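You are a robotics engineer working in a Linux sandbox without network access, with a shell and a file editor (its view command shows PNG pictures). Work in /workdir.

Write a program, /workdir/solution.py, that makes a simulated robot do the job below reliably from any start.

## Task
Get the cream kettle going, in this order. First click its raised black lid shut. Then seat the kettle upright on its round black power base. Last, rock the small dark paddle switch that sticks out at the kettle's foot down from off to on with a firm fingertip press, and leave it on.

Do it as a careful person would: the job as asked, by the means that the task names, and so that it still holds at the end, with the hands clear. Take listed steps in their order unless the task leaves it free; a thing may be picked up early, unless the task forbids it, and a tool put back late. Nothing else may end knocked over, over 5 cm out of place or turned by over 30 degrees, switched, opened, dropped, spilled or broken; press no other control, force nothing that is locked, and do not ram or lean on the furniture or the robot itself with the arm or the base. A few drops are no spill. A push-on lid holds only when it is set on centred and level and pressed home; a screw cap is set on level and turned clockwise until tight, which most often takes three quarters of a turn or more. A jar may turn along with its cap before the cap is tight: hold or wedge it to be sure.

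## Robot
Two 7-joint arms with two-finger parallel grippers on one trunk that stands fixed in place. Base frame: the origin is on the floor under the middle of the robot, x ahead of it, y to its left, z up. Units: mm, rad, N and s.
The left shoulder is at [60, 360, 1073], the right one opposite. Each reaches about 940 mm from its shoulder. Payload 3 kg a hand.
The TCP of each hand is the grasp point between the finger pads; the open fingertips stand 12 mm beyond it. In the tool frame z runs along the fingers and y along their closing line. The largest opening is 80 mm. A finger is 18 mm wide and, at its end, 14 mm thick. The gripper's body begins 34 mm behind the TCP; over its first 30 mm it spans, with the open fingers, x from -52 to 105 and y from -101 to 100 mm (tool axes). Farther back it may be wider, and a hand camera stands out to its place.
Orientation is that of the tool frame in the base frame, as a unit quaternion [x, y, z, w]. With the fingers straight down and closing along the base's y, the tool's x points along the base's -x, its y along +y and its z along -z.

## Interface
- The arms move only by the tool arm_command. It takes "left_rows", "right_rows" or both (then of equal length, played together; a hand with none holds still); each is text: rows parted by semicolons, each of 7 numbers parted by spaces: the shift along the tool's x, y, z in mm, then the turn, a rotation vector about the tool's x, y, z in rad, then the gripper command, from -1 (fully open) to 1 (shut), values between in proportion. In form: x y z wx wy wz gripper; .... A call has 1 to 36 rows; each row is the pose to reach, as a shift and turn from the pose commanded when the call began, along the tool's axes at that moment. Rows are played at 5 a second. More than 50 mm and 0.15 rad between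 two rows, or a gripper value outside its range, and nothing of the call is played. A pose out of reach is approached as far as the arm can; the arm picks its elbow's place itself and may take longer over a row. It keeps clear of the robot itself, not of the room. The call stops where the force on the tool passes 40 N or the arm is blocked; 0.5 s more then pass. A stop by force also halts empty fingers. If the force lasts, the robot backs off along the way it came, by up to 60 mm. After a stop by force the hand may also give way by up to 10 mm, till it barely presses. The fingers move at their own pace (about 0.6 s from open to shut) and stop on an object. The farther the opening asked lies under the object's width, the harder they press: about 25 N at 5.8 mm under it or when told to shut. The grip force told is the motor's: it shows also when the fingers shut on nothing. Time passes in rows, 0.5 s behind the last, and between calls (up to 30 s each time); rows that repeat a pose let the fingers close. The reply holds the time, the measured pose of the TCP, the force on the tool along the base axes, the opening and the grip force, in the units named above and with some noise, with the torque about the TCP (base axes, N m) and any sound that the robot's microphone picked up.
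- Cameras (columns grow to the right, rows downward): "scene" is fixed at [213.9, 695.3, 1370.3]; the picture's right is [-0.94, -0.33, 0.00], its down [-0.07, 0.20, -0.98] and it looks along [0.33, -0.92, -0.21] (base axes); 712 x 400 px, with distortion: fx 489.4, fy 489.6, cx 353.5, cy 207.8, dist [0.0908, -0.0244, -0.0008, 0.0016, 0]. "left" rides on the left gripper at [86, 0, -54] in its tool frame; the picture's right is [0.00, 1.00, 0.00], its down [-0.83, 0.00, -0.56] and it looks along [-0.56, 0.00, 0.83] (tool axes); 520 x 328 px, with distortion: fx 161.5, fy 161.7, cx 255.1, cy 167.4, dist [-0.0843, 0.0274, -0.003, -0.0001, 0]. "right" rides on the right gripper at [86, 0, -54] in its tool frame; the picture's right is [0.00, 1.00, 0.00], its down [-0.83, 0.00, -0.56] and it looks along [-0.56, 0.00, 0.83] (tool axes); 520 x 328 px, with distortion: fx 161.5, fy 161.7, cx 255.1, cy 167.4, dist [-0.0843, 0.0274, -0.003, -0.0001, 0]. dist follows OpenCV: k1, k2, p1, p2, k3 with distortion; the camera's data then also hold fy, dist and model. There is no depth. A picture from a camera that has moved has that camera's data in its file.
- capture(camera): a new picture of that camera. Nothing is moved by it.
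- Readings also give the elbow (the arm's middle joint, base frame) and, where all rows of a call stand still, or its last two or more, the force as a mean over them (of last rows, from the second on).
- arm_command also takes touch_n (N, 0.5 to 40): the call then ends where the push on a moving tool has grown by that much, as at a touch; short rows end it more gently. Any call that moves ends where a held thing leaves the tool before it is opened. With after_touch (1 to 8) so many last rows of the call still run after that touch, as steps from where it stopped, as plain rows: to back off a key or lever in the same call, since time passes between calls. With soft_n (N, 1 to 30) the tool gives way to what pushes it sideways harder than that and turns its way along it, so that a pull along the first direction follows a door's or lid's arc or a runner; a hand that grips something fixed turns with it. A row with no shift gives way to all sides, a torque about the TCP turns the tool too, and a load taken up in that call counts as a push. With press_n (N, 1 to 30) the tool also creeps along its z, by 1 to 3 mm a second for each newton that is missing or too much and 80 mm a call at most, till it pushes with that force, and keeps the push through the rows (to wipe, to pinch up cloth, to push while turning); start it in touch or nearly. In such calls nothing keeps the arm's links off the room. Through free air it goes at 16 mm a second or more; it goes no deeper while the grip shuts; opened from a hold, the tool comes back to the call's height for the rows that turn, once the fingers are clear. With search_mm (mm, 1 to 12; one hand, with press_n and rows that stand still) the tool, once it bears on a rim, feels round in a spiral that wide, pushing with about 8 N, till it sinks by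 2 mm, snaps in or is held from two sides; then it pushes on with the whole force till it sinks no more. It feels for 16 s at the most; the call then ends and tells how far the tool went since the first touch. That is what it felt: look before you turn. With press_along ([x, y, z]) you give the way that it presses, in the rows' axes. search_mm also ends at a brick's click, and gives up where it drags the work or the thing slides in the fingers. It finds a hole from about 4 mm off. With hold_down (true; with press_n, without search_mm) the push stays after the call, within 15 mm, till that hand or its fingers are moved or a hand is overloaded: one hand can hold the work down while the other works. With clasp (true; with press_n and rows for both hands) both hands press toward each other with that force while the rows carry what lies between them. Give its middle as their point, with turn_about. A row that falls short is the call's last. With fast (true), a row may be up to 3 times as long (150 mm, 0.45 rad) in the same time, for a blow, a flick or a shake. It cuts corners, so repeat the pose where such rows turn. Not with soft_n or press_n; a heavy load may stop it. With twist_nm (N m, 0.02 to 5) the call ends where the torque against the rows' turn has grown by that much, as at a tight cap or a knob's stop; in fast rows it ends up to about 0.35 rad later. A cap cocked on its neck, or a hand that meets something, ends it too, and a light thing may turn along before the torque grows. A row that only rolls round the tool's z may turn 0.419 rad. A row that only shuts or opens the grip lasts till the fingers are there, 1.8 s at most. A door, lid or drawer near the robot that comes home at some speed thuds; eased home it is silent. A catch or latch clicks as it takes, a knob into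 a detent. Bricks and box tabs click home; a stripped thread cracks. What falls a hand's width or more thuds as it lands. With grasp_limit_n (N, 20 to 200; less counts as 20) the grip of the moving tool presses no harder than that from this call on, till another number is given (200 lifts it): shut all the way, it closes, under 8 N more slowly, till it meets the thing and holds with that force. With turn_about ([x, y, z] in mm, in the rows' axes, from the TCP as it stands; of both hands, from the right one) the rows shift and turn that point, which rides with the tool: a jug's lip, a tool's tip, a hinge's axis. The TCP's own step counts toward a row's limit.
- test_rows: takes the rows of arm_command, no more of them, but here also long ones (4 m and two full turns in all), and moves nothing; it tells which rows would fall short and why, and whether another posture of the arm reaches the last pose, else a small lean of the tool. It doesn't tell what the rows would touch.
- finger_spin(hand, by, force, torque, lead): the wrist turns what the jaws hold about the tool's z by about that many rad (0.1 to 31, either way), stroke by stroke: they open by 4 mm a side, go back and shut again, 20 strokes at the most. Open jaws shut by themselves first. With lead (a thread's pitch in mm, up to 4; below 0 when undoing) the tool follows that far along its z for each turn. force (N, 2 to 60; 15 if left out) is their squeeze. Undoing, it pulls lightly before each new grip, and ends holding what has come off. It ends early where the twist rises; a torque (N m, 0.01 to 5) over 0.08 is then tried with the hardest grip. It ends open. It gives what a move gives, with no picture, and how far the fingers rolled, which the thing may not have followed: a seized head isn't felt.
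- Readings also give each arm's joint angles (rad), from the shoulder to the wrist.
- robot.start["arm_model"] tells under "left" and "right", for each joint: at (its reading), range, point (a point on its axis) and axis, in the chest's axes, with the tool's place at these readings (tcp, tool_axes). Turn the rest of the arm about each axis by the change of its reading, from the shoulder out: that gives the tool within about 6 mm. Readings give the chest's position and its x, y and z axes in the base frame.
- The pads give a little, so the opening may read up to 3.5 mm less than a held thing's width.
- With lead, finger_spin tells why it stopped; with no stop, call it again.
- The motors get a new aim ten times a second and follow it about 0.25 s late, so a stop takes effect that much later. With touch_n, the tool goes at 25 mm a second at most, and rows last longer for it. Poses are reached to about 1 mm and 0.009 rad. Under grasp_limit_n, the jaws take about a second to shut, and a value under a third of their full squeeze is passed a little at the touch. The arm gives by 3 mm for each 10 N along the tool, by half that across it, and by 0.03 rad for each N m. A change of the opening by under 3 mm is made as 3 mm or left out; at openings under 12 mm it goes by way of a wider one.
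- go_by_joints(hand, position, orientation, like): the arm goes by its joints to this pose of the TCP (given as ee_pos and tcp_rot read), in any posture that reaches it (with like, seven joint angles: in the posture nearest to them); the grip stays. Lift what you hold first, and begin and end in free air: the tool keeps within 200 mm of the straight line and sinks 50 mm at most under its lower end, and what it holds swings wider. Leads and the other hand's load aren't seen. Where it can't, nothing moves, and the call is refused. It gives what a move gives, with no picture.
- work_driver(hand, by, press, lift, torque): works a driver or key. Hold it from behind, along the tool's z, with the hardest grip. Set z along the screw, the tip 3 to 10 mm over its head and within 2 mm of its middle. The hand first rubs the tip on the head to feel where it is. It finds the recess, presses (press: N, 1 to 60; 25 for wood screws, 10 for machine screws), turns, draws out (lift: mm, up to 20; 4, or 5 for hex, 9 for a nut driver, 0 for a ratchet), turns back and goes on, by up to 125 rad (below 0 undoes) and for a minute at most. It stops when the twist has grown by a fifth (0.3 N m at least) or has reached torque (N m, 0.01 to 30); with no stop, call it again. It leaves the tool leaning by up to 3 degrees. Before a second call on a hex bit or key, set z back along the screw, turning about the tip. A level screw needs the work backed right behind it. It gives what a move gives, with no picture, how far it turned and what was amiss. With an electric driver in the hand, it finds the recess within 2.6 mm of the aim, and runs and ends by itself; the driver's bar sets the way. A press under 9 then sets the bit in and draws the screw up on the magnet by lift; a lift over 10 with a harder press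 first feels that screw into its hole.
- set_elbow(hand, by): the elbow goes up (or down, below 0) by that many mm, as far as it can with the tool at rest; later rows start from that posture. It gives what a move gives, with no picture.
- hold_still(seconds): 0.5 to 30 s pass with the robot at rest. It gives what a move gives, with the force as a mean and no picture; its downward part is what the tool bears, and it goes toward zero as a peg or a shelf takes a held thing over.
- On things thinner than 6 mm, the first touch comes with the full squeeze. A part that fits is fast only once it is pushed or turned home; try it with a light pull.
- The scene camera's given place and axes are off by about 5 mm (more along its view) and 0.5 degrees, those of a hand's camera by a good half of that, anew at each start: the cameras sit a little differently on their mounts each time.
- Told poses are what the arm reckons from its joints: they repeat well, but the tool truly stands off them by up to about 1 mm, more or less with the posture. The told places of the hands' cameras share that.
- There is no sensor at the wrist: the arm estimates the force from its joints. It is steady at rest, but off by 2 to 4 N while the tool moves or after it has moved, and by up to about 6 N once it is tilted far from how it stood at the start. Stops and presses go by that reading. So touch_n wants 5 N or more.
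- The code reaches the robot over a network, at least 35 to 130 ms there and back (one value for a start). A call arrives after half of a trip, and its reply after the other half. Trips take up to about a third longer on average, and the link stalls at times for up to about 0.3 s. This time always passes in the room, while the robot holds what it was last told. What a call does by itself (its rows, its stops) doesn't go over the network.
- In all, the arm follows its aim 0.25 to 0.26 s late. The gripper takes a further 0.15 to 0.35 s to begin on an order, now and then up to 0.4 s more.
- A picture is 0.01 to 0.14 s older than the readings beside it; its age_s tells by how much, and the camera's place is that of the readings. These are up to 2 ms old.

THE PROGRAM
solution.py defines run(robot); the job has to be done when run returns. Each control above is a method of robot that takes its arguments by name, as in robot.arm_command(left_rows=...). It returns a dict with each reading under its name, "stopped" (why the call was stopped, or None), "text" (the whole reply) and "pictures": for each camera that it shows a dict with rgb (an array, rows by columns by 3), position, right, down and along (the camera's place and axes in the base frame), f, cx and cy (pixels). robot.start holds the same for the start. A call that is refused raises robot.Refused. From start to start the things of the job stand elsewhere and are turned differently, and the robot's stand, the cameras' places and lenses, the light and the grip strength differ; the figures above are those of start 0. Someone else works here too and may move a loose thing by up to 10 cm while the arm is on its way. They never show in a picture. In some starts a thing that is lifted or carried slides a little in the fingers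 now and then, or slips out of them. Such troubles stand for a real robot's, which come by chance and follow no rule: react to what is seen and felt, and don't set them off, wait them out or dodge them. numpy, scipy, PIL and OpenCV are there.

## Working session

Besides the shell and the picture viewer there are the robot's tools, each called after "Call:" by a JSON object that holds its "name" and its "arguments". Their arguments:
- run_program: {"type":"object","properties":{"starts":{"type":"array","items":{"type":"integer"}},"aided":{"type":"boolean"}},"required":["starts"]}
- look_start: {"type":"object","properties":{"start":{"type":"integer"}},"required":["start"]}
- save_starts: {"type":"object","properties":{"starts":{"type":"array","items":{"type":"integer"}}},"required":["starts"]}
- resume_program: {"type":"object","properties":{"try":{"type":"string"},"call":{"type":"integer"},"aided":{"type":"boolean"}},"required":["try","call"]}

Start 0 reads:
time: 0.0
left_ee_pos: [386.3, 138.9, 1427.2]
left_tcp_rot: [0.0, 1.0, 0.0, 0.0]
left_force: [0.0, 0.0, 0.0]
left_torque: [0.0, 0.0, 0.0]
left_finger_gap: 79.9
left_gripper_force: 0.0
left_joint angles: [0.363, -0.288, 0.168, 1.424, 0.052, 2.002, 0.545]
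left_elbow: [44.0, 350.9, 1399.0]
right_ee_pos: [406.4, -265.1, 1369.0]
right_tcp_rot: [0.0, 1.0, 0.0, 0.0]
right_force: [0.0, 0.0, 0.0]
right_torque: [0.0, 0.0, 0.0]
right_finger_gap: 79.9
right_gripper_force: 0.1
right_joint angles: [0.117, -0.49, 0.094, 1.778, 0.047, 1.852, 0.215]
right_elbow: [-17.1, -360.9, 1390.0]
chest position: [-0.1, 0.1, 1072.8]
chest axes: [[1.0, 0.0, 0.0], [0.0, 1.0, 0.0], [0.0, 0.0, 1.0]]
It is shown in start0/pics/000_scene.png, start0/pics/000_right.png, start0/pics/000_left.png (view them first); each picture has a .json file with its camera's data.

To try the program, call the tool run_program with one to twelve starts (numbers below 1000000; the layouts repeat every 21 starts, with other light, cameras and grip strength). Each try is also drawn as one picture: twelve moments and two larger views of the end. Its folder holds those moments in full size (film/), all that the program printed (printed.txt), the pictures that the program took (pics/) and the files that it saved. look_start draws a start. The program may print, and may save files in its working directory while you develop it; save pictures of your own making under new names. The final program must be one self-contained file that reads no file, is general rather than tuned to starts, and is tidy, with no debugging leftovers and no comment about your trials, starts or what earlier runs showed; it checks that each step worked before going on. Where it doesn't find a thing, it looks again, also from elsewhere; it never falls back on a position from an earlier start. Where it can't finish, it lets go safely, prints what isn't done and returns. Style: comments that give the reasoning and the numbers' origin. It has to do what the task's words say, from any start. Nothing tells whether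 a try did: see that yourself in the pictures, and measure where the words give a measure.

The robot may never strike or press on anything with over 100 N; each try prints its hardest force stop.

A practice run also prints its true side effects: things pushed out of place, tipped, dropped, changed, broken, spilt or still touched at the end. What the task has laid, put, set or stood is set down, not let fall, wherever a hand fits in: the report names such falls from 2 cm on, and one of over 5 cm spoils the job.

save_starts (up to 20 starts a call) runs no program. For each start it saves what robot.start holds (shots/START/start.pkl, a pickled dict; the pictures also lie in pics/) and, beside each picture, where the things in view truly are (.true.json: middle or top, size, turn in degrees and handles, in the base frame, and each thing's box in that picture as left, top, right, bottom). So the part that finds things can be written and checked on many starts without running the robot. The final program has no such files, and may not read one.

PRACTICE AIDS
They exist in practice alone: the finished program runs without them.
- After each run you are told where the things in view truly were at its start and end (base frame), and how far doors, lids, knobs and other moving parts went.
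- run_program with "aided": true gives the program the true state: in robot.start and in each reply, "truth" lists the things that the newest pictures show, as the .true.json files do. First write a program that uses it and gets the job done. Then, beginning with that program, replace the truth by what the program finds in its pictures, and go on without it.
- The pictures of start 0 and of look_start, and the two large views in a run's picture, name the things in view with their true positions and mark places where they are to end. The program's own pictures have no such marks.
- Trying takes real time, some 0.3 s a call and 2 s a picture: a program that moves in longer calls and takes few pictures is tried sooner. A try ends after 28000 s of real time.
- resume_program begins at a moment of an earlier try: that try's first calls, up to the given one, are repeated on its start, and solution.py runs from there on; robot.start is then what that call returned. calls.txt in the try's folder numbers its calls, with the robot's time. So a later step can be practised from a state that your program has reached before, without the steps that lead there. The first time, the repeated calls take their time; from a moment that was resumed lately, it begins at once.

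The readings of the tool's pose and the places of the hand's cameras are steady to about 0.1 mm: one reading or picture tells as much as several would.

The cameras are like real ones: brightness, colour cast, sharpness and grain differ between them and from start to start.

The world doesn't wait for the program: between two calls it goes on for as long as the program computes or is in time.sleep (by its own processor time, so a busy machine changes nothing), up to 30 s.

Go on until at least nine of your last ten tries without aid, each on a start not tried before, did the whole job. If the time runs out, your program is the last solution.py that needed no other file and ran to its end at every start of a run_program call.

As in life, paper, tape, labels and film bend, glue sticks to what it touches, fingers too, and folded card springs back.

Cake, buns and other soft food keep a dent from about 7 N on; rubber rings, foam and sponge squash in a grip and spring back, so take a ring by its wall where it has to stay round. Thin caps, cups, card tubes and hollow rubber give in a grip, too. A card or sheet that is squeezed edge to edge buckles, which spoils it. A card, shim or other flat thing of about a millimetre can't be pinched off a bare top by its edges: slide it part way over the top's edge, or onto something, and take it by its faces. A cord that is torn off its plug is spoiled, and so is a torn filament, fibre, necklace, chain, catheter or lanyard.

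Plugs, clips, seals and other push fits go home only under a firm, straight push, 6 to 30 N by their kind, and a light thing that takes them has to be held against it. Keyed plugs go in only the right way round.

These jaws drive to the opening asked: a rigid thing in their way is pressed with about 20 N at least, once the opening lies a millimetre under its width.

```bash
cd /workdir; ls -laR . | head -50; cat start0/pics/*.json; nproc; free -g; python3 -c "import cv2, scipy, numpy, sys; print(cv2.__version__, scipy.__version__, numpy.__version__, sys.version)"
```

```text
.:
total 16
drwxr-xr-x  4 agent agent 4096 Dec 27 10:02 .
drwxr-xr-x 22 root  root  4096 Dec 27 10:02 ..
drwxr-xr-x  2 agent agent 4096 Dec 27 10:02 pics
drwxr-xr-x  3 agent agent 4096 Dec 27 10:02 start0

./pics:
total 8
drwxr-xr-x 2 agent agent 4096 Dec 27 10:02 .
drwxr-xr-x 4 agent agent 4096 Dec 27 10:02 ..

./start0:
total 12
drwxr-xr-x 3 agent agent 4096 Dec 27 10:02 .
drwxr-xr-x 4 agent agent 4096 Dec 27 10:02 ..
drwxr-xr-x 2 agent agent 4096 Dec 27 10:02 pics

./start0/pics:
total 812
drwxr-xr-x 2 agent agent   4096 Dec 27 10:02 .
drwxr-xr-x 3 agent agent   4096 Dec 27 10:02 ..
-rw-r--r-- 1 agent agent    274 Jan  1  1970 000_left.json
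-rw-r--r-- 1 agent agent 225082 Jan  1  1970 000_left.png
-rw-r--r-- 1 agent agent    275 Jan  1  1970 000_right.json
-rw-r--r-- 1 agent agent 240329 Jan  1  1970 000_right.png
-rw-r--r-- 1 agent agent    275 Jan  1  1970 000_scene.json
-rw-r--r-- 1 agent agent 341498 Jan  1  1970 000_scene.png
{"position": [300.2, 138.5, 1481.0], "right": [-0.0003, 1.0, -0.0006], "down": [0.8262, 0.0006, 0.5633], "along": [0.5633, -0.0003, -0.8262], "f": 161.5, "cx": 255.1, "cy": 167.4, "fy": 161.7, "dist": [-0.0843, 0.0274, -0.003, -0.0001, 0], "model": "radial", "age_s": 0.069}{"position": [320.5, -264.7, 1423.6], "right": [-0.0002, 1.0, -0.0007], "down": [0.8261, 0.0006, 0.5635], "along": [0.5635, -0.0004, -0.8261], "f": 161.5, "cx": 255.1, "cy": 167.4, "fy": 161.7, "dist": [-0.0843, 0.0274, -0.003, -0.0001, 0], "model": "radial", "age_s": 0.075}{"position": [213.9, 695.3, 1370.3], "right": [-0.9427, -0.3337, 0.0], "down": [-0.0716, 0.2022, -0.9767], "along": [0.326, -0.9207, -0.2145], "f": 489.4, "cx": 353.5, "cy": 207.8, "fy": 489.6, "dist": [0.0908, -0.0244, -0.0008, 0.0016, 0], "model": "radial", "age_s": 0.095}2
               total        used        free      shared  buff/cache   available
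Mem:               3           0           3           0           0           3
Swap:              0           0           0
4.12.0 1.16.1 2.3.5 3.13.15 (main, Aug  5 2026, 12:25:43) [GCC 15.3.0]
```

View /workdir/start0/pics/000_scene.png

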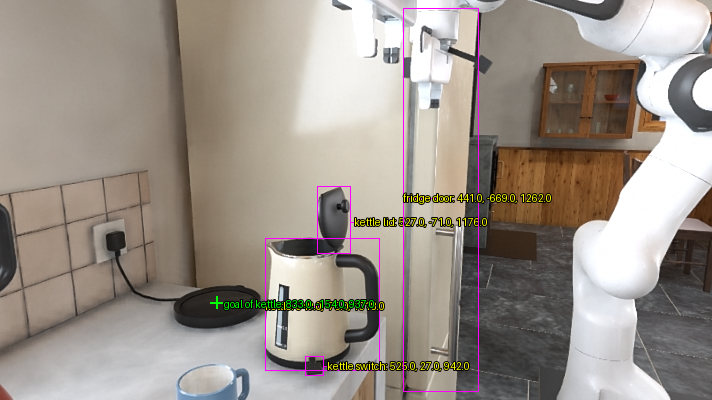

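View /workdir/start0/pics/000_right.png

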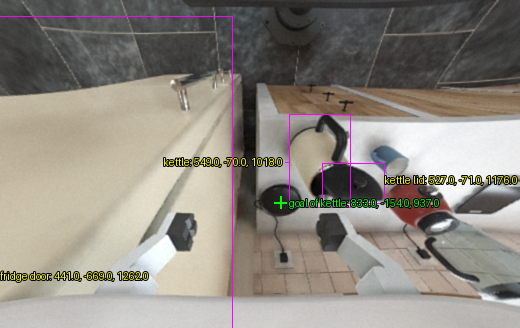

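View /workdir/start0/pics/000_left.png

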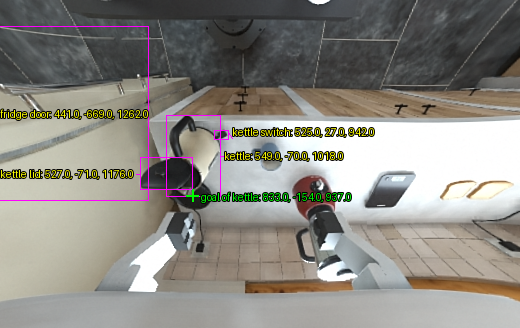

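Call:
{"name": "save_starts", "arguments": {"starts": [0,1,2,3,4,5,6,7,8,9,10,11,12,13,14,15,16,17,18,19]}}

```text
shots/0: start.pkl, pics/000_scene.true.json, pics/000_right.true.json, pics/000_left.true.json
shots/1: start.pkl, pics/000_scene.true.json, pics/000_right.true.json, pics/000_left.true.json
shots/2: start.pkl, pics/000_scene.true.json, pics/000_right.true.json, pics/000_left.true.json
shots/3: start.pkl, pics/000_scene.true.json, pics/000_right.true.json, pics/000_left.true.json
shots/4: start.pkl, pics/000_scene.true.json, pics/000_right.true.json, pics/000_left.true.json
shots/5: start.pkl, pics/000_scene.true.json, pics/000_right.true.json, pics/000_left.true.json
shots/6: start.pkl, pics/000_scene.true.json, pics/000_right.true.json, pics/000_left.true.json
shots/7: start.pkl, pics/000_scene.true.json, pics/000_right.true.json, pics/000_left.true.json
shots/8: start.pkl, pics/000_scene.true.json, pics/000_right.true.json, pics/000_left.true.json
shots/9: start.pkl, pics/000_scene.true.json, pics/000_right.true.json, pics/000_left.true.json
shots/10: start.pkl, pics/000_scene.true.json, pics/000_right.true.json, pics/000_left.true.json
shots/11: start.pkl, pics/000_scene.true.json, pics/000_right.true.json, pics/000_left.true.json
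shots/12: start.pkl, pics/000_scene.true.json, pics/000_right.true.json, pics/000_left.true.json
shots/13: start.pkl, pics/000_scene.true.json, pics/000_right.true.json, pics/000_left.true.json
shots/14: start.pkl, pics/000_scene.true.json, pics/000_right.true.json, pics/000_left.true.json
shots/15: start.pkl, pics/000_scene.true.json, pics/000_right.true.json, pics/000_left.true.json
shots/16: start.pkl, pics/000_scene.true.json, pics/000_right.true.json, pics/000_left.true.json
shots/17: start.pkl, pics/000_scene.true.json, pics/000_right.true.json, pics/000_left.true.json
shots/18: start.pkl, pics/000_scene.true.json, pics/000_right.true.json, pics/000_left.true.json
shots/19: start.pkl, pics/000_scene.true.json, pics/000_right.true.json, pics/000_left.true.json
```

Call:
{"name": "save_starts", "arguments": {"starts": [20,21,22,23,24,25,26,27,28,29,30,31,32,33,34,35,36,37,38,39]}}

```text
shots/20: start.pkl, pics/000_scene.true.json, pics/000_right.true.json, pics/000_left.true.json
shots/21: start.pkl, pics/000_scene.true.json, pics/000_right.true.json, pics/000_left.true.json
shots/22: start.pkl, pics/000_scene.true.json, pics/000_right.true.json, pics/000_left.true.json
shots/23: start.pkl, pics/000_scene.true.json, pics/000_right.true.json, pics/000_left.true.json
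shots/24: start.pkl, pics/000_scene.true.json, pics/000_right.true.json, pics/000_left.true.json
shots/25: start.pkl, pics/000_scene.true.json, pics/000_right.true.json, pics/000_left.true.json
shots/26: start.pkl, pics/000_scene.true.json, pics/000_right.true.json, pics/000_left.true.json
shots/27: start.pkl, pics/000_scene.true.json, pics/000_right.true.json, pics/000_left.true.json
shots/28: start.pkl, pics/000_scene.true.json, pics/000_right.true.json, pics/000_left.true.json
shots/29: start.pkl, pics/000_scene.true.json, pics/000_right.true.json, pics/000_left.true.json
shots/30: start.pkl, pics/000_scene.true.json, pics/000_right.true.json, pics/000_left.true.json
shots/31: start.pkl, pics/000_scene.true.json, pics/000_right.true.json, pics/000_left.true.json
shots/32: start.pkl, pics/000_scene.true.json, pics/000_right.true.json, pics/000_left.true.json
shots/33: start.pkl, pics/000_scene.true.json, pics/000_right.true.json, pics/000_left.true.json
shots/34: start.pkl, pics/000_scene.true.json, pics/000_right.true.json, pics/000_left.true.json
shots/35: start.pkl, pics/000_scene.true.json, pics/000_right.true.json, pics/000_left.true.json
shots/36: start.pkl, pics/000_scene.true.json, pics/000_right.true.json, pics/000_left.true.json
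shots/37: start.pkl, pics/000_scene.true.json, pics/000_right.true.json, pics/000_left.true.json
shots/38: start.pkl, pics/000_scene.true.json, pics/000_right.true.json, pics/000_left.true.json
shots/39: start.pkl, pics/000_scene.true.json, pics/000_right.true.json, pics/000_left.true.json
```

```bash
cd /workdir; ls shots/0 shots/0/pics; cat shots/0/pics/*.true.json; python3 -c "
import pickle, pprint
s=pickle.load(open('shots/0/start.pkl','rb'))
for k,v in s.items():
    if k=='pictures':
        for c,p in v.items(): print(c,{a:(b.shape if hasattr(b,'shape') else b) for a,b in p.items()})
    else: print(k, repr(v))
"
```

```text
shots/0:
pics
start.pkl

shots/0/pics:
000_left.json
000_left.png
000_left.true.json
000_right.json
000_right.png
000_right.true.json
000_scene.json
000_scene.png
000_scene.true.json
{"time_s": 0.0, "things": [{"name": "kettle lid", "centre": [527.0, -71.0, 1176.0], "handles": [[506.0, -70.0, 1196.0]], "moves": "turns", "axis": [0.0, -1.0, 0.0], "pivot": [518.0, -70.0, 1119.0], "now": 81.8, "shut_open": [0.0, 82.0], "box": [140, 157, 192, 189]}, {"name": "kettle", "centre": [549.0, -70.0, 1018.0], "size": [219.0, 156.0, 196.0], "yaw": -180.0, "tilt": 0, "foot_top_z": [920.0, 1116.0], "handles": [[455.0, -70.0, 1033.0]], "box": [166, 115, 220, 196]}, {"name": "kettle base", "top": [833.0, -154.0, 937.0], "size": [20.0, 20.0], "yaw": -7.0}, {"name": "kettle switch", "centre": [525.0, 27.0, 942.0], "handles": [[522.0, 31.0, 946.0]], "moves": "turns", "axis": [-0.87, -0.5, 0.0], "pivot": [544.0, -7.0, 942.0], "now": 0.0, "shut_open": [0.0, 14.0], "box": [214, 130, 228, 139]}, {"name": "fridge door", "centre": [441.0, -669.0, 1262.0], "handles": [[360.0, -415.0, 924.0]], "moves": "turns", "axis": [0.0, 0.0, 1.0], "pivot": [430.0, -958.0, 1265.0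], "now": 0.0, "shut_open": [0.0, 112.0], "box": [-298, 26, 148, 200]}]}{"time_s": 0.0, "things": [{"name": "kettle lid", "centre": [527.0, -71.0, 1176.0], "handles": [[506.0, -70.0, 1196.0]], "moves": "turns", "axis": [0.0, -1.0, 0.0], "pivot": [518.0, -70.0, 1119.0], "now": 81.8, "shut_open": [0.0, 82.0], "box": [322, 163, 384, 203]}, {"name": "kettle", "centre": [549.0, -70.0, 1018.0], "size": [219.0, 156.0, 196.0], "yaw": -180.0, "tilt": 0, "foot_top_z": [920.0, 1116.0], "handles": [[455.0, -70.0, 1033.0]], "box": [289, 114, 350, 207]}, {"name": "kettle base", "top": [833.0, -154.0, 937.0], "size": [20.0, 20.0], "yaw": -7.0}, {"name": "kettle switch", "centre": [525.0, 27.0, 942.0], "handles": [[522.0, 31.0, 946.0]], "moves": "turns", "axis": [-0.87, -0.5, 0.0], "pivot": [544.0, -7.0, 942.0], "now": 0.0, "shut_open": [0.0, 14.0]}, {"name": "fridge door", "centre": [441.0, -669.0, 1262.0], "handles": [[360.0, -415.0, 924.0]], "moves": "turns", "axis": [0.0, 0.0, 1.0], "pivot": [430.0, -958.0, 1265.0], "now": 0.0, "shut_open": [0.0, 112.0], "box": [-428, 16, 232, 535]}]}{"time_s": 0.0, "things": [{"name": "kettle lid", "centre": [527.0, -71.0, 1176.0], "handles": [[506.0, -70.0, 1196.0]], "moves": "turns", "axis": [0.0, -1.0, 0.0], "pivot": [518.0, -70.0, 1119.0], "now": 81.8, "shut_open": [0.0, 82.0], "box": [317, 186, 350, 253]}, {"name": "kettle", "centre": [549.0, -70.0, 1018.0], "size": [219.0, 156.0, 196.0], "yaw": -180.0, "tilt": 0, "foot_top_z": [920.0, 1116.0], "handles": [[455.0, -70.0, 1033.0]], "box": [265, 238, 379, 370]}, {"name": "kettle base", "top": [833.0, -154.0, 937.0], "size": [20.0, 20.0], "yaw": -7.0}, {"name": "kettle switch", "centre": [525.0, 27.0, 942.0], "handles": [[522.0, 31.0, 946.0]], "moves": "turns", "axis": [-0.87, -0.5, 0.0], "pivot":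 [544.0, -7.0, 942.0], "now": 0.0, "shut_open": [0.0, 14.0], "box": [305, 356, 323, 375]}, {"name": "fridge door", "centre": [441.0, -669.0, 1262.0], "handles": [[360.0, -415.0, 924.0]], "moves": "turns", "axis": [0.0, 0.0, 1.0], "pivot": [430.0, -958.0, 1265.0], "now": 0.0, "shut_open": [0.0, 112.0], "box": [403, 8, 478, 391]}]}stopped None
text 'time: 0.0\nleft_ee_pos: [386.3, 138.9, 1427.2]\nleft_tcp_rot: [0.0, 1.0, 0.0, 0.0]\nleft_force: [0.0, 0.0, 0.0]\nleft_torque: [0.0, 0.0, 0.0]\nleft_finger_gap: 79.9\nleft_gripper_force: 0.0\nleft_joint angles: [0.363, -0.288, 0.168, 1.424, 0.052, 2.002, 0.545]\nleft_elbow: [44.0, 350.9, 1399.0]\nright_ee_pos: [406.4, -265.1, 1369.0]\nright_tcp_rot: [0.0, 1.0, 0.0, 0.0]\nright_force: [0.0, 0.0, 0.0]\nright_torque: [0.0, 0.0, 0.0]\nright_finger_gap: 79.9\nright_gripper_force: 0.1\nright_joint angles: [0.117, -0.49, 0.094, 1.778, 0.047, 1.852, 0.215]\nright_elbow: [-17.1, -360.9, 1390.0]\nchest position: [-0.1, 0.1, 1072.8]\nchest axes: [[1.0, 0.0, 0.0], [0.0, 1.0, 0.0], [0.0, 0.0, 1.0]]'
time 0.0
left_ee_pos [386.3, 138.9, 1427.2]
left_tcp_rot [0.0, 1.0, 0.0, 0.0]
left_force [0.0, 0.0, 0.0]
left_torque [0.0, 0.0, 0.0]
left_finger_gap 79.9
left_gripper_force 0.0
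left_joint angles [0.363, -0.288, 0.168, 1.424, 0.052, 2.002, 0.545]
left_elbow [44.0, 350.9, 1399.0]
right_ee_pos [406.4, -265.1, 1369.0]
right_tcp_rot [0.0, 1.0, 0.0, 0.0]
right_force [0.0, 0.0, 0.0]
right_torque [0.0, 0.0, 0.0]
right_finger_gap 79.9
right_gripper_force 0.1
right_joint angles [0.117, -0.49, 0.094, 1.778, 0.047, 1.852, 0.215]
right_elbow [-17.1, -360.9, 1390.0]
chest position [-0.1, 0.1, 1072.8]
chest axes [[1.0, 0.0, 0.0], [0.0, 1.0, 0.0], [0.0, 0.0, 1.0]]
scene {'position': (3,), 'right': (3,), 'down': (3,), 'along': (3,), 'f': 489.4, 'cx': 353.5, 'cy': 207.8, 'fy': 489.6, 'dist': (5,), 'model': 'radial', 'age_s': 0.095, 'rgb': (400, 712, 3)}
right {'position': (3,), 'right': (3,), 'down': (3,), 'along': (3,), 'f': 161.5, 'cx': 255.1, 'cy': 167.4, 'fy': 161.7, 'dist': (5,), 'model': 'radial', 'age_s': 0.075, 'rgb': (328, 520, 3)}
left {'position': (3,), 'right': (3,), 'down': (3,), 'along': (3,), 'f': 161.5, 'cx': 255.1, 'cy': 167.4, 'fy': 161.7, 'dist': (5,), 'model': 'radial', 'age_s': 0.069, 'rgb': (328, 520, 3)}
arm_model {'left': {'at': [0.36233, -0.28763, 0.1679, 1.42367, 0.05184, 2.00137, 0.54507], 'range': [[-2.86234, 2.86234], [-1.72788, 1.72788], [-2.86234, 2.86234], [0.10472, 3.03687], [-2.86234, 2.86234], [-0.57596, 3.12414], [-3.64774, 2.07694]], 'point': [[60.0, 360.0, 0.0], [60.0, 360.0, 0.0], [-23.8, 391.8, 303.0], [44.2, 351.2, 326.1], [311.0, 184.4, 561.2], [311.0, 184.4, 561.2], [386.2, 138.8, 454.2]], 'axis': [[0.0, 0.0, -1.0], [0.3545, 0.9351, 0.0], [0.2653, -0.1006, -0.9589], [0.4993, 0.8651, 0.0474], [-0.777, 0.4713, -0.4173], [0.5185, 0.8551, 0.0004], [0.0, -0.0004, 1.0]], 'slides': [False, False, False, False, False, False, False], 'tcp': [386.2, 138.9, 354.2], 'tool_axes': [[-1.0, 0.0001, 0.0], [0.0001, 1.0, 0.0004], [0.0, 0.0004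, -1.0]]}, 'right': {'at': [0.11764, -0.49131, 0.09512, 1.77901, 0.04677, 1.8511, 0.21468], 'range': [[-2.86234, 2.86234], [-1.72788, 1.72788], [-2.86234, 2.86234], [0.10472, 3.03687], [-2.86234, 2.86234], [-0.57596, 3.12414], [-3.64774, 2.07694]], 'point': [[60.0, -360.0, 0.0], [60.0, -360.0, 0.0], [-88.0, -377.5, 278.6], [-17.0, -361.2, 317.4], [320.3, -283.8, 503.0], [320.3, -283.8, 503.0], [406.4, -265.0, 396.0]], 'axis': [[0.0, 0.0, 1.0], [-0.1174, 0.9931, 0.0], [-0.4685, -0.0554, 0.8817], [-0.2, 0.9788, -0.0448], [0.9388, 0.2045, 0.2771], [-0.2129, 0.9771, 0.0002], [0.0004, 0.0003, -1.0]], 'slides': [False, False, False, False, False, False, False], 'tcp': [406.4, -265.0, 296.0], 'tool_axes': [[-1.0, 0.0001, -0.0004], [0.0001, 1.0, 0.0003], [0.0004, 0.0003, -1.0]]}}
```

```bash
cd /workdir; cat > summ.py <<'E'
import pickle, json, numpy as np
for s in range(40):
    st=pickle.load(open(f'shots/{s}/start.pkl','rb'))
    T={}
    for c in ['scene','left','right']:
        for t in json.load(open(f'shots/{s}/pics/000_{c}.true.json'))['things']:
            T.setdefault(t['name'],t)
    k=T.get('kettle',{});l=T.get('kettle lid',{});b=T.get('kettle base',{});w=T.get('kettle switch',{})
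    print(s,'K',k.get('centre'),k.get('size'),k.get('yaw'),k.get('foot_top_z'),'H',k.get('handles'),'| lid',l.get('pivot'),l.get('now'),'| B',b.get('top'),b.get('yaw'),'| sw',w.get('pivot'),w.get('handles'),w.get('shut_open'),[n for n in T if not n.startswith('kettle')])
    print('     L',st['left_ee_pos'],'R',st['right_ee_pos'],'cam',st['pictures']['scene']['position'],st['chest position'])
E
python3 summ.py
python3 - <<'E'
from PIL import Image, ImageDraw
import pickle
for g in range(3):
    im=Image.new('RGB',(712*2,400*4))
    for i in range(8):
        s=g*8+i
        st=pickle.load(open(f'/workdir/shots/{s}/start.pkl','rb'))
        p=Image.fromarray(st['pictures']['scene']['rgb']); ImageDraw.Draw(p).text((5,5),str(s),fill=(255,0,0))
        im.paste(p,((i%2)*712,(i//2)*400))
    im.save(f'/workdir/m_scene{g}.png')
E
```

```text
0 K [549.0, -70.0, 1018.0] [219.0, 156.0, 196.0] -180.0 [920.0, 1116.0] H [[455.0, -70.0, 1033.0]] | lid [518.0, -70.0, 1119.0] 81.8 | B [833.0, -154.0, 937.0] -7.0 | sw [544.0, -7.0, 942.0] [[522.0, 31.0, 946.0]] [0.0, 14.0] ['fridge door']
     L [386.3, 138.9, 1427.2] R [406.4, -265.1, 1369.0] cam [ 213.9  695.3 1370.3] [-0.1, 0.1, 1072.8]
1 K [599.0, -20.0, 1018.0] [219.0, 156.0, 196.0] -180.0 [920.0, 1116.0] H [[505.0, -20.0, 1033.0]] | lid [568.0, -20.0, 1119.0] 81.8 | B [841.0, -9.0, 937.0] 134.0 | sw [594.0, 43.0, 942.0] [[572.0, 81.0, 946.0]] [0.0, 14.0] []
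     L [450.6, 180.0, 1394.2] R [451.9, -175.9, 1388.7] cam [ 300.9  701.9 1520.7] [-0.1, 0.0, 1072.9]
2 K [599.0, -20.0, 1018.0] [219.0, 156.0, 196.0] -180.0 [920.0, 1116.0] H [[505.0, -20.0, 1033.0]] | lid [569.0, -20.0, 1119.0] 81.8 | B [937.0, 58.0, 937.0] 90.0 | sw [594.0, 43.0, 942.0] [[572.0, 81.0, 946.0]] [0.0, 14.0] ['fridge door']
     L [433.0, 219.2, 1375.6] R [480.5, -196.9, 1358.7] cam [ 313.5 1145.4 1464.9] [-0.0, -0.1, 1072.9]
3 K [649.0, -70.0, 1018.0] [219.0, 156.0, 196.0] -180.0 [920.0, 1116.0] H [[555.0, -70.0, 1033.0]] | lid [618.0, -70.0, 1119.0] 81.8 | B [884.0, 167.0, 937.0] 41.0 | sw [644.0, -7.0, 942.0] [[622.0, 31.0, 946.0]] [0.0, 14.0] []
     L [430.9, 223.8, 1328.8] R [437.4, -209.5, 1422.2] cam [ 407.5 1149.6 1469.9] [0.1, -0.2, 1073.0]
4 K [549.0, -120.0, 1018.0] [219.0, 156.0, 196.0] -180.0 [920.0, 1116.0] H [[455.0, -120.0, 1033.0]] | lid [518.0, -120.0, 1119.0] 81.8 | B [844.0, 18.0, 937.0] -164.0 | sw [544.0, -57.0, 942.0] [[522.0, -19.0, 946.0]] [0.0, 14.0] []
     L [389.6, 128.4, 1404.9] R [395.4, -280.8, 1417.5] cam [ 268.1  650.6 1520.5] [-0.0, 0.1, 1073.2]
5 K [599.0, -70.0, 1018.0] [219.0, 156.0, 196.0] -180.0 [920.0, 1116.0] H [[505.0, -70.0, 1033.0]] | lid [568.0, -70.0, 1119.0] 81.8 | B [917.0, -109.0, 937.0] -54.0 | sw [594.0, -7.0, 942.0] [[572.0, 31.0, 946.0]] [0.0, 14.0] []
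     L [445.9, 191.9, 1360.3] R [413.4, -253.3, 1431.7] cam [ 268.4 1102.8 1427.8] [-0.0, -0.0, 1073.1]
6 K [508.0, 338.0, 1018.0] [219.0, 156.0, 196.0] -135.0 [920.0, 1116.0] H [[442.0, 272.0, 1033.0]] | lid [487.0, 317.0, 1119.0] 81.8 | B [732.0, 654.0, 937.0] 143.0 | sw [461.0, 379.0, 942.0] [[418.0, 391.0, 946.0]] [0.0, 14.0] ['blender lid', 'tea mug', 'blender jug']
     L [349.9, 458.1, 1376.8] R [335.6, 5.5, 1384.2] cam [-175.3  919.9 1464.7] [0.0, -0.1, 1072.9]
7 K [599.0, -70.0, 1018.0] [219.0, 156.0, 196.0] -180.0 [920.0, 1116.0] H [[505.0, -70.0, 1033.0]] | lid [568.0, -70.0, 1119.0] 81.8 | B [884.0, 8.0, 937.0] 178.0 | sw [594.0, -7.0, 942.0] [[572.0, 31.0, 946.0]] [0.0, 14.0] ['fridge door']
     L [442.0, 200.2, 1376.9] R [421.9, -239.6, 1357.3] cam [ 313.7 1091.  1494.6] [0.1, 0.0, 1072.9]
8 K [599.0, -70.0, 1018.0] [219.0, 156.0, 196.0] -180.0 [920.0, 1116.0] H [[505.0, -70.0, 1033.0]] | lid [568.0, -70.0, 1119.0] 81.8 | B [944.0, -115.0, 937.0] 143.0 | sw [594.0, -7.0, 942.0] [[572.0, 31.0, 946.0]] [0.0, 14.0] ['blender lid', 'tea mug']
     L [495.2, 168.6, 1372.8] R [437.6, -209.9, 1353.2] cam [ 329.6 1125.2 1493.5] [-0.1, -0.0, 1072.9]
9 K [599.0, -70.0, 1018.0] [219.0, 156.0, 196.0] -180.0 [920.0, 1116.0] H [[505.0, -70.0, 1033.0]] | lid [569.0, -70.0, 1119.0] 81.8 | B [940.0, -166.0, 937.0] 155.0 | sw [594.0, -7.0, 942.0] [[572.0, 31.0, 946.0]] [0.0, 14.0] ['tea mug', 'fridge door']
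     L [469.7, 117.4, 1331.6] R [477.9, -249.7, 1367.6] cam [ 304.   673.8 1523.9] [0.1, -0.0, 1073.0]
10 K [599.0, -120.0, 1018.0] [219.0, 156.0, 196.0] -180.0 [920.0, 1116.0] H [[505.0, -120.0, 1033.0]] | lid [568.0, -120.0, 1119.0] 81.8 | B [871.0, -182.0, 937.0] -15.0 | sw [594.0, -57.0, 942.0] [[572.0, -19.0, 946.0]] [0.0, 14.0] []
     L [457.8, 161.7, 1398.7] R [426.4, -231.9, 1416.6] cam [ 249.9  687.7 1510.4] [0.0, -0.0, 1073.0]
11 K [599.0, -20.0, 1018.0] [219.0, 156.0, 196.0] -180.0 [920.0, 1116.0] H [[505.0, -20.0, 1033.0]] | lid [568.0, -20.0, 1119.0] 81.8 | B [891.0, -31.0, 937.0] 138.0 | sw [594.0, 43.0, 942.0] [[572.0, 81.0, 946.0]] [0.0, 14.0] []
     L [461.7, 150.6, 1397.9] R [451.7, -177.2, 1410.0] cam [ 422.8  796.2 1330.1] [-0.2, 0.0, 1073.1]
12 K [599.0, -70.0, 1018.0] [219.0, 156.0, 196.0] -180.0 [920.0, 1116.0] H [[505.0, -70.0, 1033.0]] | lid [569.0, -70.0, 1119.0] 81.8 | B [898.0, 185.0, 937.0] 78.0 | sw [594.0, -7.0, 942.0] [[572.0, 31.0, 946.0]] [0.0, 14.0] ['tea mug']
     L [453.7, 171.1, 1330.9] R [391.0, -125.5, 1399.2] cam [ 244.3 1128.3 1559.8] [0.1, 0.0, 1073.0]
13 K [649.0, -20.0, 1018.0] [219.0, 156.0, 196.0] -180.0 [920.0, 1116.0] H [[555.0, -20.0, 1033.0]] | lid [618.0, -20.0, 1119.0] 81.8 | B [881.0, 80.0, 937.0] 168.0 | sw [644.0, 43.0, 942.0] [[622.0, 81.0, 946.0]] [0.0, 14.0] []
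     L [381.0, 153.1, 1432.5] R [469.9, -119.9, 1348.6] cam [ 413.4  784.1 1467. ] [-0.2, -0.1, 1073.1]
14 K [649.0, -70.0, 1018.0] [219.0, 156.0, 196.0] -180.0 [920.0, 1116.0] H [[555.0, -70.0, 1033.0]] | lid [618.0, -70.0, 1119.0] 81.8 | B [903.0, -26.0, 937.0] 97.0 | sw [644.0, -7.0, 942.0] [[622.0, 31.0, 946.0]] [0.0, 14.0] ['fridge door']
     L [439.9, 204.0, 1421.4] R [470.1, -288.4, 1340.9] cam [ 451.   730.8 1448.8] [-0.1, -0.1, 1073.0]
15 K [599.0, -70.0, 1018.0] [219.0, 156.0, 196.0] -180.0 [920.0, 1116.0] H [[505.0, -70.0, 1033.0]] | lid [568.0, -70.0, 1119.0] 81.8 | B [874.0, -38.0, 937.0] 91.0 | sw [594.0, -7.0, 942.0] [[572.0, 31.0, 946.0]] [0.0, 14.0] ['fridge door']
     L [322.4, 94.5, 1432.0] R [476.5, -242.0, 1376.4] cam [ 264.7 1031.2 1514.8] [0.1, -0.1, 1072.9]
16 K [549.0, -120.0, 1018.0] [219.0, 156.0, 196.0] -180.0 [920.0, 1116.0] H [[455.0, -120.0, 1033.0]] | lid [519.0, -120.0, 1119.0] 81.8 | B [795.0, -28.0, 937.0] -121.0 | sw [544.0, -57.0, 942.0] [[522.0, -19.0, 946.0]] [0.0, 14.0] ['blender lid', 'tea mug', 'blender jug']
     L [523.7, 96.2, 1330.2] R [396.2, -280.1, 1352.4] cam [ 453.9  670.1 1442.5] [0.2, 0.1, 1073.0]
17 K [599.0, -70.0, 1018.0] [219.0, 156.0, 196.0] -180.0 [920.0, 1116.0] H [[505.0, -70.0, 1033.0]] | lid [568.0, -70.0, 1119.0] 81.8 | B [866.0, -87.0, 937.0] 1.0 | sw [594.0, -7.0, 942.0] [[572.0, 31.0, 946.0]] [0.0, 14.0] []
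     L [326.5, 81.1, 1429.1] R [446.7, -189.3, 1378.5] cam [ 325.6 1070.3 1436.3] [0.0, -0.1, 1073.0]
18 K [599.0, -70.0, 1018.0] [219.0, 156.0, 196.0] -180.0 [920.0, 1116.0] H [[505.0, -70.0, 1033.0]] | lid [568.0, -70.0, 1119.0] 81.8 | B [887.0, 140.0, 937.0] 29.0 | sw [594.0, -7.0, 942.0] [[572.0, 31.0, 946.0]] [0.0, 14.0] []
     L [441.8, 201.2, 1395.9] R [520.3, -191.7, 1335.8] cam [ 336.8 1163.5 1397.8] [-0.1, 0.0, 1073.1]
19 K [599.0, -120.0, 1018.0] [219.0, 156.0, 196.0] -180.0 [920.0, 1116.0] H [[505.0, -120.0, 1033.0]] | lid [568.0, -120.0, 1119.0] 81.8 | B [853.0, -155.0, 937.0] 93.0 | sw [594.0, -57.0, 942.0] [[572.0, -19.0, 946.0]] [0.0, 14.0] []
     L [405.9, 62.4, 1365.5] R [391.4, -286.8, 1406.0] cam [ 207.7  937.6 1566.2] [-0.1, 0.1, 1073.2]
20 K [599.0, -120.0, 1018.0] [219.0, 156.0, 196.0] -180.0 [920.0, 1116.0] H [[505.0, -120.0, 1033.0]] | lid [568.0, -120.0, 1119.0] 81.8 | B [838.0, -24.0, 937.0] -152.0 | sw [594.0, -57.0, 942.0] [[572.0, -19.0, 946.0]] [0.0, 14.0] []
     L [460.9, 153.2, 1388.9] R [448.4, -184.7, 1397.2] cam [ 308.7 1032.2 1589.8] [-0.1, -0.1, 1073.1]
21 K [549.0, -70.0, 1018.0] [219.0, 156.0, 196.0] -180.0 [920.0, 1116.0] H [[455.0, -70.0, 1033.0]] | lid [518.0, -70.0, 1119.0] 81.8 | B [833.0, -154.0, 937.0] -7.0 | sw [544.0, -7.0, 942.0] [[522.0, 31.0, 946.0]] [0.0, 14.0] ['blender lid', 'tea mug']
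     L [462.9, 145.8, 1381.7] R [439.7, -204.2, 1402.7] cam [ 204.2  735.  1373.4] [-0.0, 0.0, 1072.9]
22 K [599.0, -20.0, 1018.0] [219.0, 156.0, 196.0] -180.0 [920.0, 1116.0] H [[505.0, -20.0, 1033.0]] | lid [568.0, -20.0, 1119.0] 81.8 | B [841.0, -9.0, 937.0] 134.0 | sw [594.0, 43.0, 942.0] [[572.0, 81.0, 946.0]] [0.0, 14.0] ['fridge door']
     L [451.2, 176.9, 1382.9] R [437.5, -210.0, 1326.9] cam [ 341.6  759.8 1315.8] [0.1, 0.1, 1072.9]
23 K [599.0, -20.0, 1018.0] [219.0, 156.0, 196.0] -180.0 [920.0, 1116.0] H [[505.0, -20.0, 1033.0]] | lid [568.0, -20.0, 1119.0] 81.8 | B [937.0, 58.0, 937.0] 90.0 | sw [594.0, 43.0, 942.0] [[572.0, 81.0, 946.0]] [0.0, 14.0] []
     L [446.4, 188.1, 1403.2] R [459.1, -157.5, 1351.0] cam [ 463.5 1197.3 1377.7] [-0.1, 0.1, 1072.9]
24 K [649.0, -70.0, 1018.0] [219.0, 156.0, 196.0] -180.0 [920.0, 1116.0] H [[555.0, -70.0, 1033.0]] | lid [618.0, -70.0, 1119.0] 81.8 | B [884.0, 167.0, 937.0] 41.0 | sw [644.0, -7.0, 942.0] [[622.0, 31.0, 946.0]] [0.0, 14.0] []
     L [450.1, 181.5, 1392.6] R [453.9, -171.6, 1357.4] cam [ 457.4 1466.6 1812.4] [-0.1, -0.1, 1073.2]
25 K [549.0, -120.0, 1018.0] [219.0, 156.0, 196.0] -180.0 [920.0, 1116.0] H [[455.0, -120.0, 1033.0]] | lid [518.0, -120.0, 1119.0] 81.8 | B [844.0, 18.0, 937.0] -164.0 | sw [544.0, -57.0, 942.0] [[522.0, -19.0, 946.0]] [0.0, 14.0] []
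     L [402.5, 81.6, 1374.2] R [395.5, -281.1, 1365.0] cam [ 425.9 1009.4 1641. ] [-0.0, -0.1, 1072.8]
26 K [599.0, -70.0, 1018.0] [219.0, 156.0, 196.0] -180.0 [920.0, 1116.0] H [[505.0, -70.0, 1033.0]] | lid [568.0, -70.0, 1119.0] 81.8 | B [917.0, -109.0, 937.0] -54.0 | sw [594.0, -7.0, 942.0] [[572.0, 31.0, 946.0]] [0.0, 14.0] ['blender lid', 'tea mug', 'blender jug', 'blender speed dial', 'fridge door']
     L [541.2, 192.7, 1336.3] R [410.8, -257.9, 1424.5] cam [ 356.6  765.1 1376.2] [0.0, 0.1, 1072.9]
27 K [508.0, 338.0, 1018.0] [219.0, 156.0, 196.0] -135.0 [920.0, 1116.0] H [[442.0, 272.0, 1033.0]] | lid [487.0, 317.0, 1119.0] 81.8 | B [732.0, 654.0, 937.0] 143.0 | sw [461.0, 379.0, 942.0] [[418.0, 391.0, 946.0]] [0.0, 14.0] ['tea mug', 'blender lid']
     L [289.0, 429.7, 1336.8] R [403.4, 77.0, 1305.9] cam [-543.7  970.9 1480.9] [0.1, 0.0, 1073.1]
28 K [599.0, -70.0, 1018.0] [219.0, 156.0, 196.0] -180.0 [920.0, 1116.0] H [[505.0, -70.0, 1033.0]] | lid [569.0, -70.0, 1119.0] 81.8 | B [884.0, 8.0, 937.0] 178.0 | sw [594.0, -7.0, 942.0] [[572.0, 31.0, 946.0]] [0.0, 14.0] ['fridge door']
     L [454.7, 169.0, 1376.6] R [422.7, -237.0, 1328.4] cam [ 353.  1068.3 1555.6] [0.1, 0.2, 1073.1]
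29 K [599.0, -70.0, 1018.0] [219.0, 156.0, 196.0] -180.0 [920.0, 1116.0] H [[505.0, -70.0, 1033.0]] | lid [569.0, -70.0, 1119.0] 81.8 | B [944.0, -115.0, 937.0] 143.0 | sw [594.0, -7.0, 942.0] [[572.0, 31.0, 946.0]] [0.0, 14.0] ['fridge door']
     L [468.5, 128.1, 1382.9] R [581.4, -262.6, 1330.9] cam [ 509.7  761.7 1405.7] [0.1, -0.0, 1073.0]
30 K [599.0, -70.0, 1018.0] [219.0, 156.0, 196.0] -180.0 [920.0, 1116.0] H [[505.0, -70.0, 1033.0]] | lid [568.0, -70.0, 1119.0] 81.8 | B [940.0, -166.0, 937.0] 155.0 | sw [594.0, -7.0, 942.0] [[572.0, 31.0, 946.0]] [0.0, 14.0] []
     L [390.0, 128.5, 1402.2] R [441.7, -202.2, 1401.9] cam [ 322.2  769.3 1376.8] [-0.1, -0.2, 1072.9]
31 K [599.0, -120.0, 1018.0] [219.0, 156.0, 196.0] -180.0 [920.0, 1116.0] H [[505.0, -120.0, 1033.0]] | lid [569.0, -120.0, 1119.0] 81.8 | B [871.0, -182.0, 937.0] -14.0 | sw [594.0, -57.0, 942.0] [[572.0, -19.0, 946.0]] [0.0, 14.0] []
     L [400.2, 91.7, 1384.8] R [384.9, -295.3, 1378.5] cam [ 523.4  700.9 1434.1] [-0.0, -0.1, 1073.0]
32 K [599.0, -20.0, 1018.0] [219.0, 156.0, 196.0] -180.0 [920.0, 1116.0] H [[505.0, -20.0, 1033.0]] | lid [568.0, -20.0, 1119.0] 81.8 | B [891.0, -31.0, 937.0] 138.0 | sw [594.0, 43.0, 942.0] [[572.0, 81.0, 946.0]] [0.0, 14.0] ['fridge door', 'tea mug']
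     L [461.1, 150.9, 1351.2] R [429.1, -226.6, 1352.7] cam [ 516.5  746.9 1477.4] [0.1, -0.0, 1073.0]
33 K [599.0, -70.0, 1018.0] [219.0, 156.0, 196.0] -180.0 [920.0, 1116.0] H [[505.0, -70.0, 1033.0]] | lid [568.0, -70.0, 1119.0] 81.8 | B [898.0, 185.0, 937.0] 78.0 | sw [594.0, -7.0, 942.0] [[572.0, 31.0, 946.0]] [0.0, 14.0] ['blender lid', 'tea mug']
     L [471.7, 250.2, 1352.6] R [447.0, -188.9, 1378.2] cam [ 521.   877.  1356.9] [0.1, 0.0, 1072.9]
34 K [649.0, -20.0, 1018.0] [219.0, 156.0, 196.0] -180.0 [920.0, 1116.0] H [[555.0, -20.0, 1033.0]] | lid [619.0, -20.0, 1119.0] 81.8 | B [881.0, 80.0, 937.0] 168.0 | sw [644.0, 43.0, 942.0] [[622.0, 81.0, 946.0]] [0.0, 14.0] []
     L [448.6, 185.5, 1367.4] R [442.4, -197.8, 1414.7] cam [ 299.4 1075.1 1560.5] [-0.1, 0.2, 1073.1]
35 K [649.0, -70.0, 1018.0] [219.0, 156.0, 196.0] -180.0 [920.0, 1116.0] H [[555.0, -70.0, 1033.0]] | lid [618.0, -70.0, 1119.0] 81.8 | B [903.0, -26.0, 937.0] 97.0 | sw [644.0, -7.0, 942.0] [[622.0, 31.0, 946.0]] [0.0, 14.0] ['tea mug']
     L [476.9, 198.3, 1330.2] R [443.6, -194.7, 1403.2] cam [ 243.4 1079.7 1453.8] [0.1, 0.1, 1072.9]
36 K [599.0, -70.0, 1018.0] [219.0, 156.0, 196.0] -180.0 [920.0, 1116.0] H [[505.0, -70.0, 1033.0]] | lid [568.0, -70.0, 1119.0] 81.8 | B [874.0, -38.0, 937.0] 91.0 | sw [594.0, -7.0, 942.0] [[572.0, 31.0, 946.0]] [0.0, 14.0] ['blender lid', 'blender jug', 'tea mug', 'blender speed dial', 'blender drive']
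     L [547.8, 222.5, 1335.5] R [453.5, -171.7, 1364.2] cam [ 496.9  837.2 1378.1] [-0.0, -0.1, 1073.0]
37 K [549.0, -120.0, 1018.0] [219.0, 156.0, 196.0] -180.0 [920.0, 1116.0] H [[455.0, -120.0, 1033.0]] | lid [518.0, -120.0, 1119.0] 81.8 | B [795.0, -28.0, 937.0] -121.0 | sw [544.0, -57.0, 942.0] [[522.0, -19.0, 946.0]] [0.0, 14.0] ['blender lid']
     L [456.0, 164.4, 1392.6] R [435.2, -214.2, 1429.0] cam [ 284.2  682.2 1489.4] [0.1, -0.1, 1073.0]
38 K [599.0, -70.0, 1018.0] [219.0, 156.0, 196.0] -180.0 [920.0, 1116.0] H [[505.0, -70.0, 1033.0]] | lid [568.0, -70.0, 1119.0] 81.8 | B [866.0, -87.0, 937.0] 1.0 | sw [594.0, -7.0, 942.0] [[572.0, 31.0, 946.0]] [0.0, 14.0] []
     L [389.6, 129.3, 1421.7] R [436.6, -211.3, 1396.8] cam [ 120.6  941.5 1652.9] [-0.0, -0.1, 1073.0]
39 K [599.0, -70.0, 1018.0] [219.0, 156.0, 196.0] -180.0 [920.0, 1116.0] H [[505.0, -70.0, 1033.0]] | lid [568.0, -70.0, 1119.0] 81.8 | B [887.0, 140.0, 937.0] 29.0 | sw [594.0, -7.0, 942.0] [[572.0, 31.0, 946.0]] [0.0, 14.0] []
     L [463.3, 144.2, 1370.0] R [438.7, -207.7, 1413.1] cam [ 360.   773.  1422.5] [0.1, -0.0, 1073.0]
```

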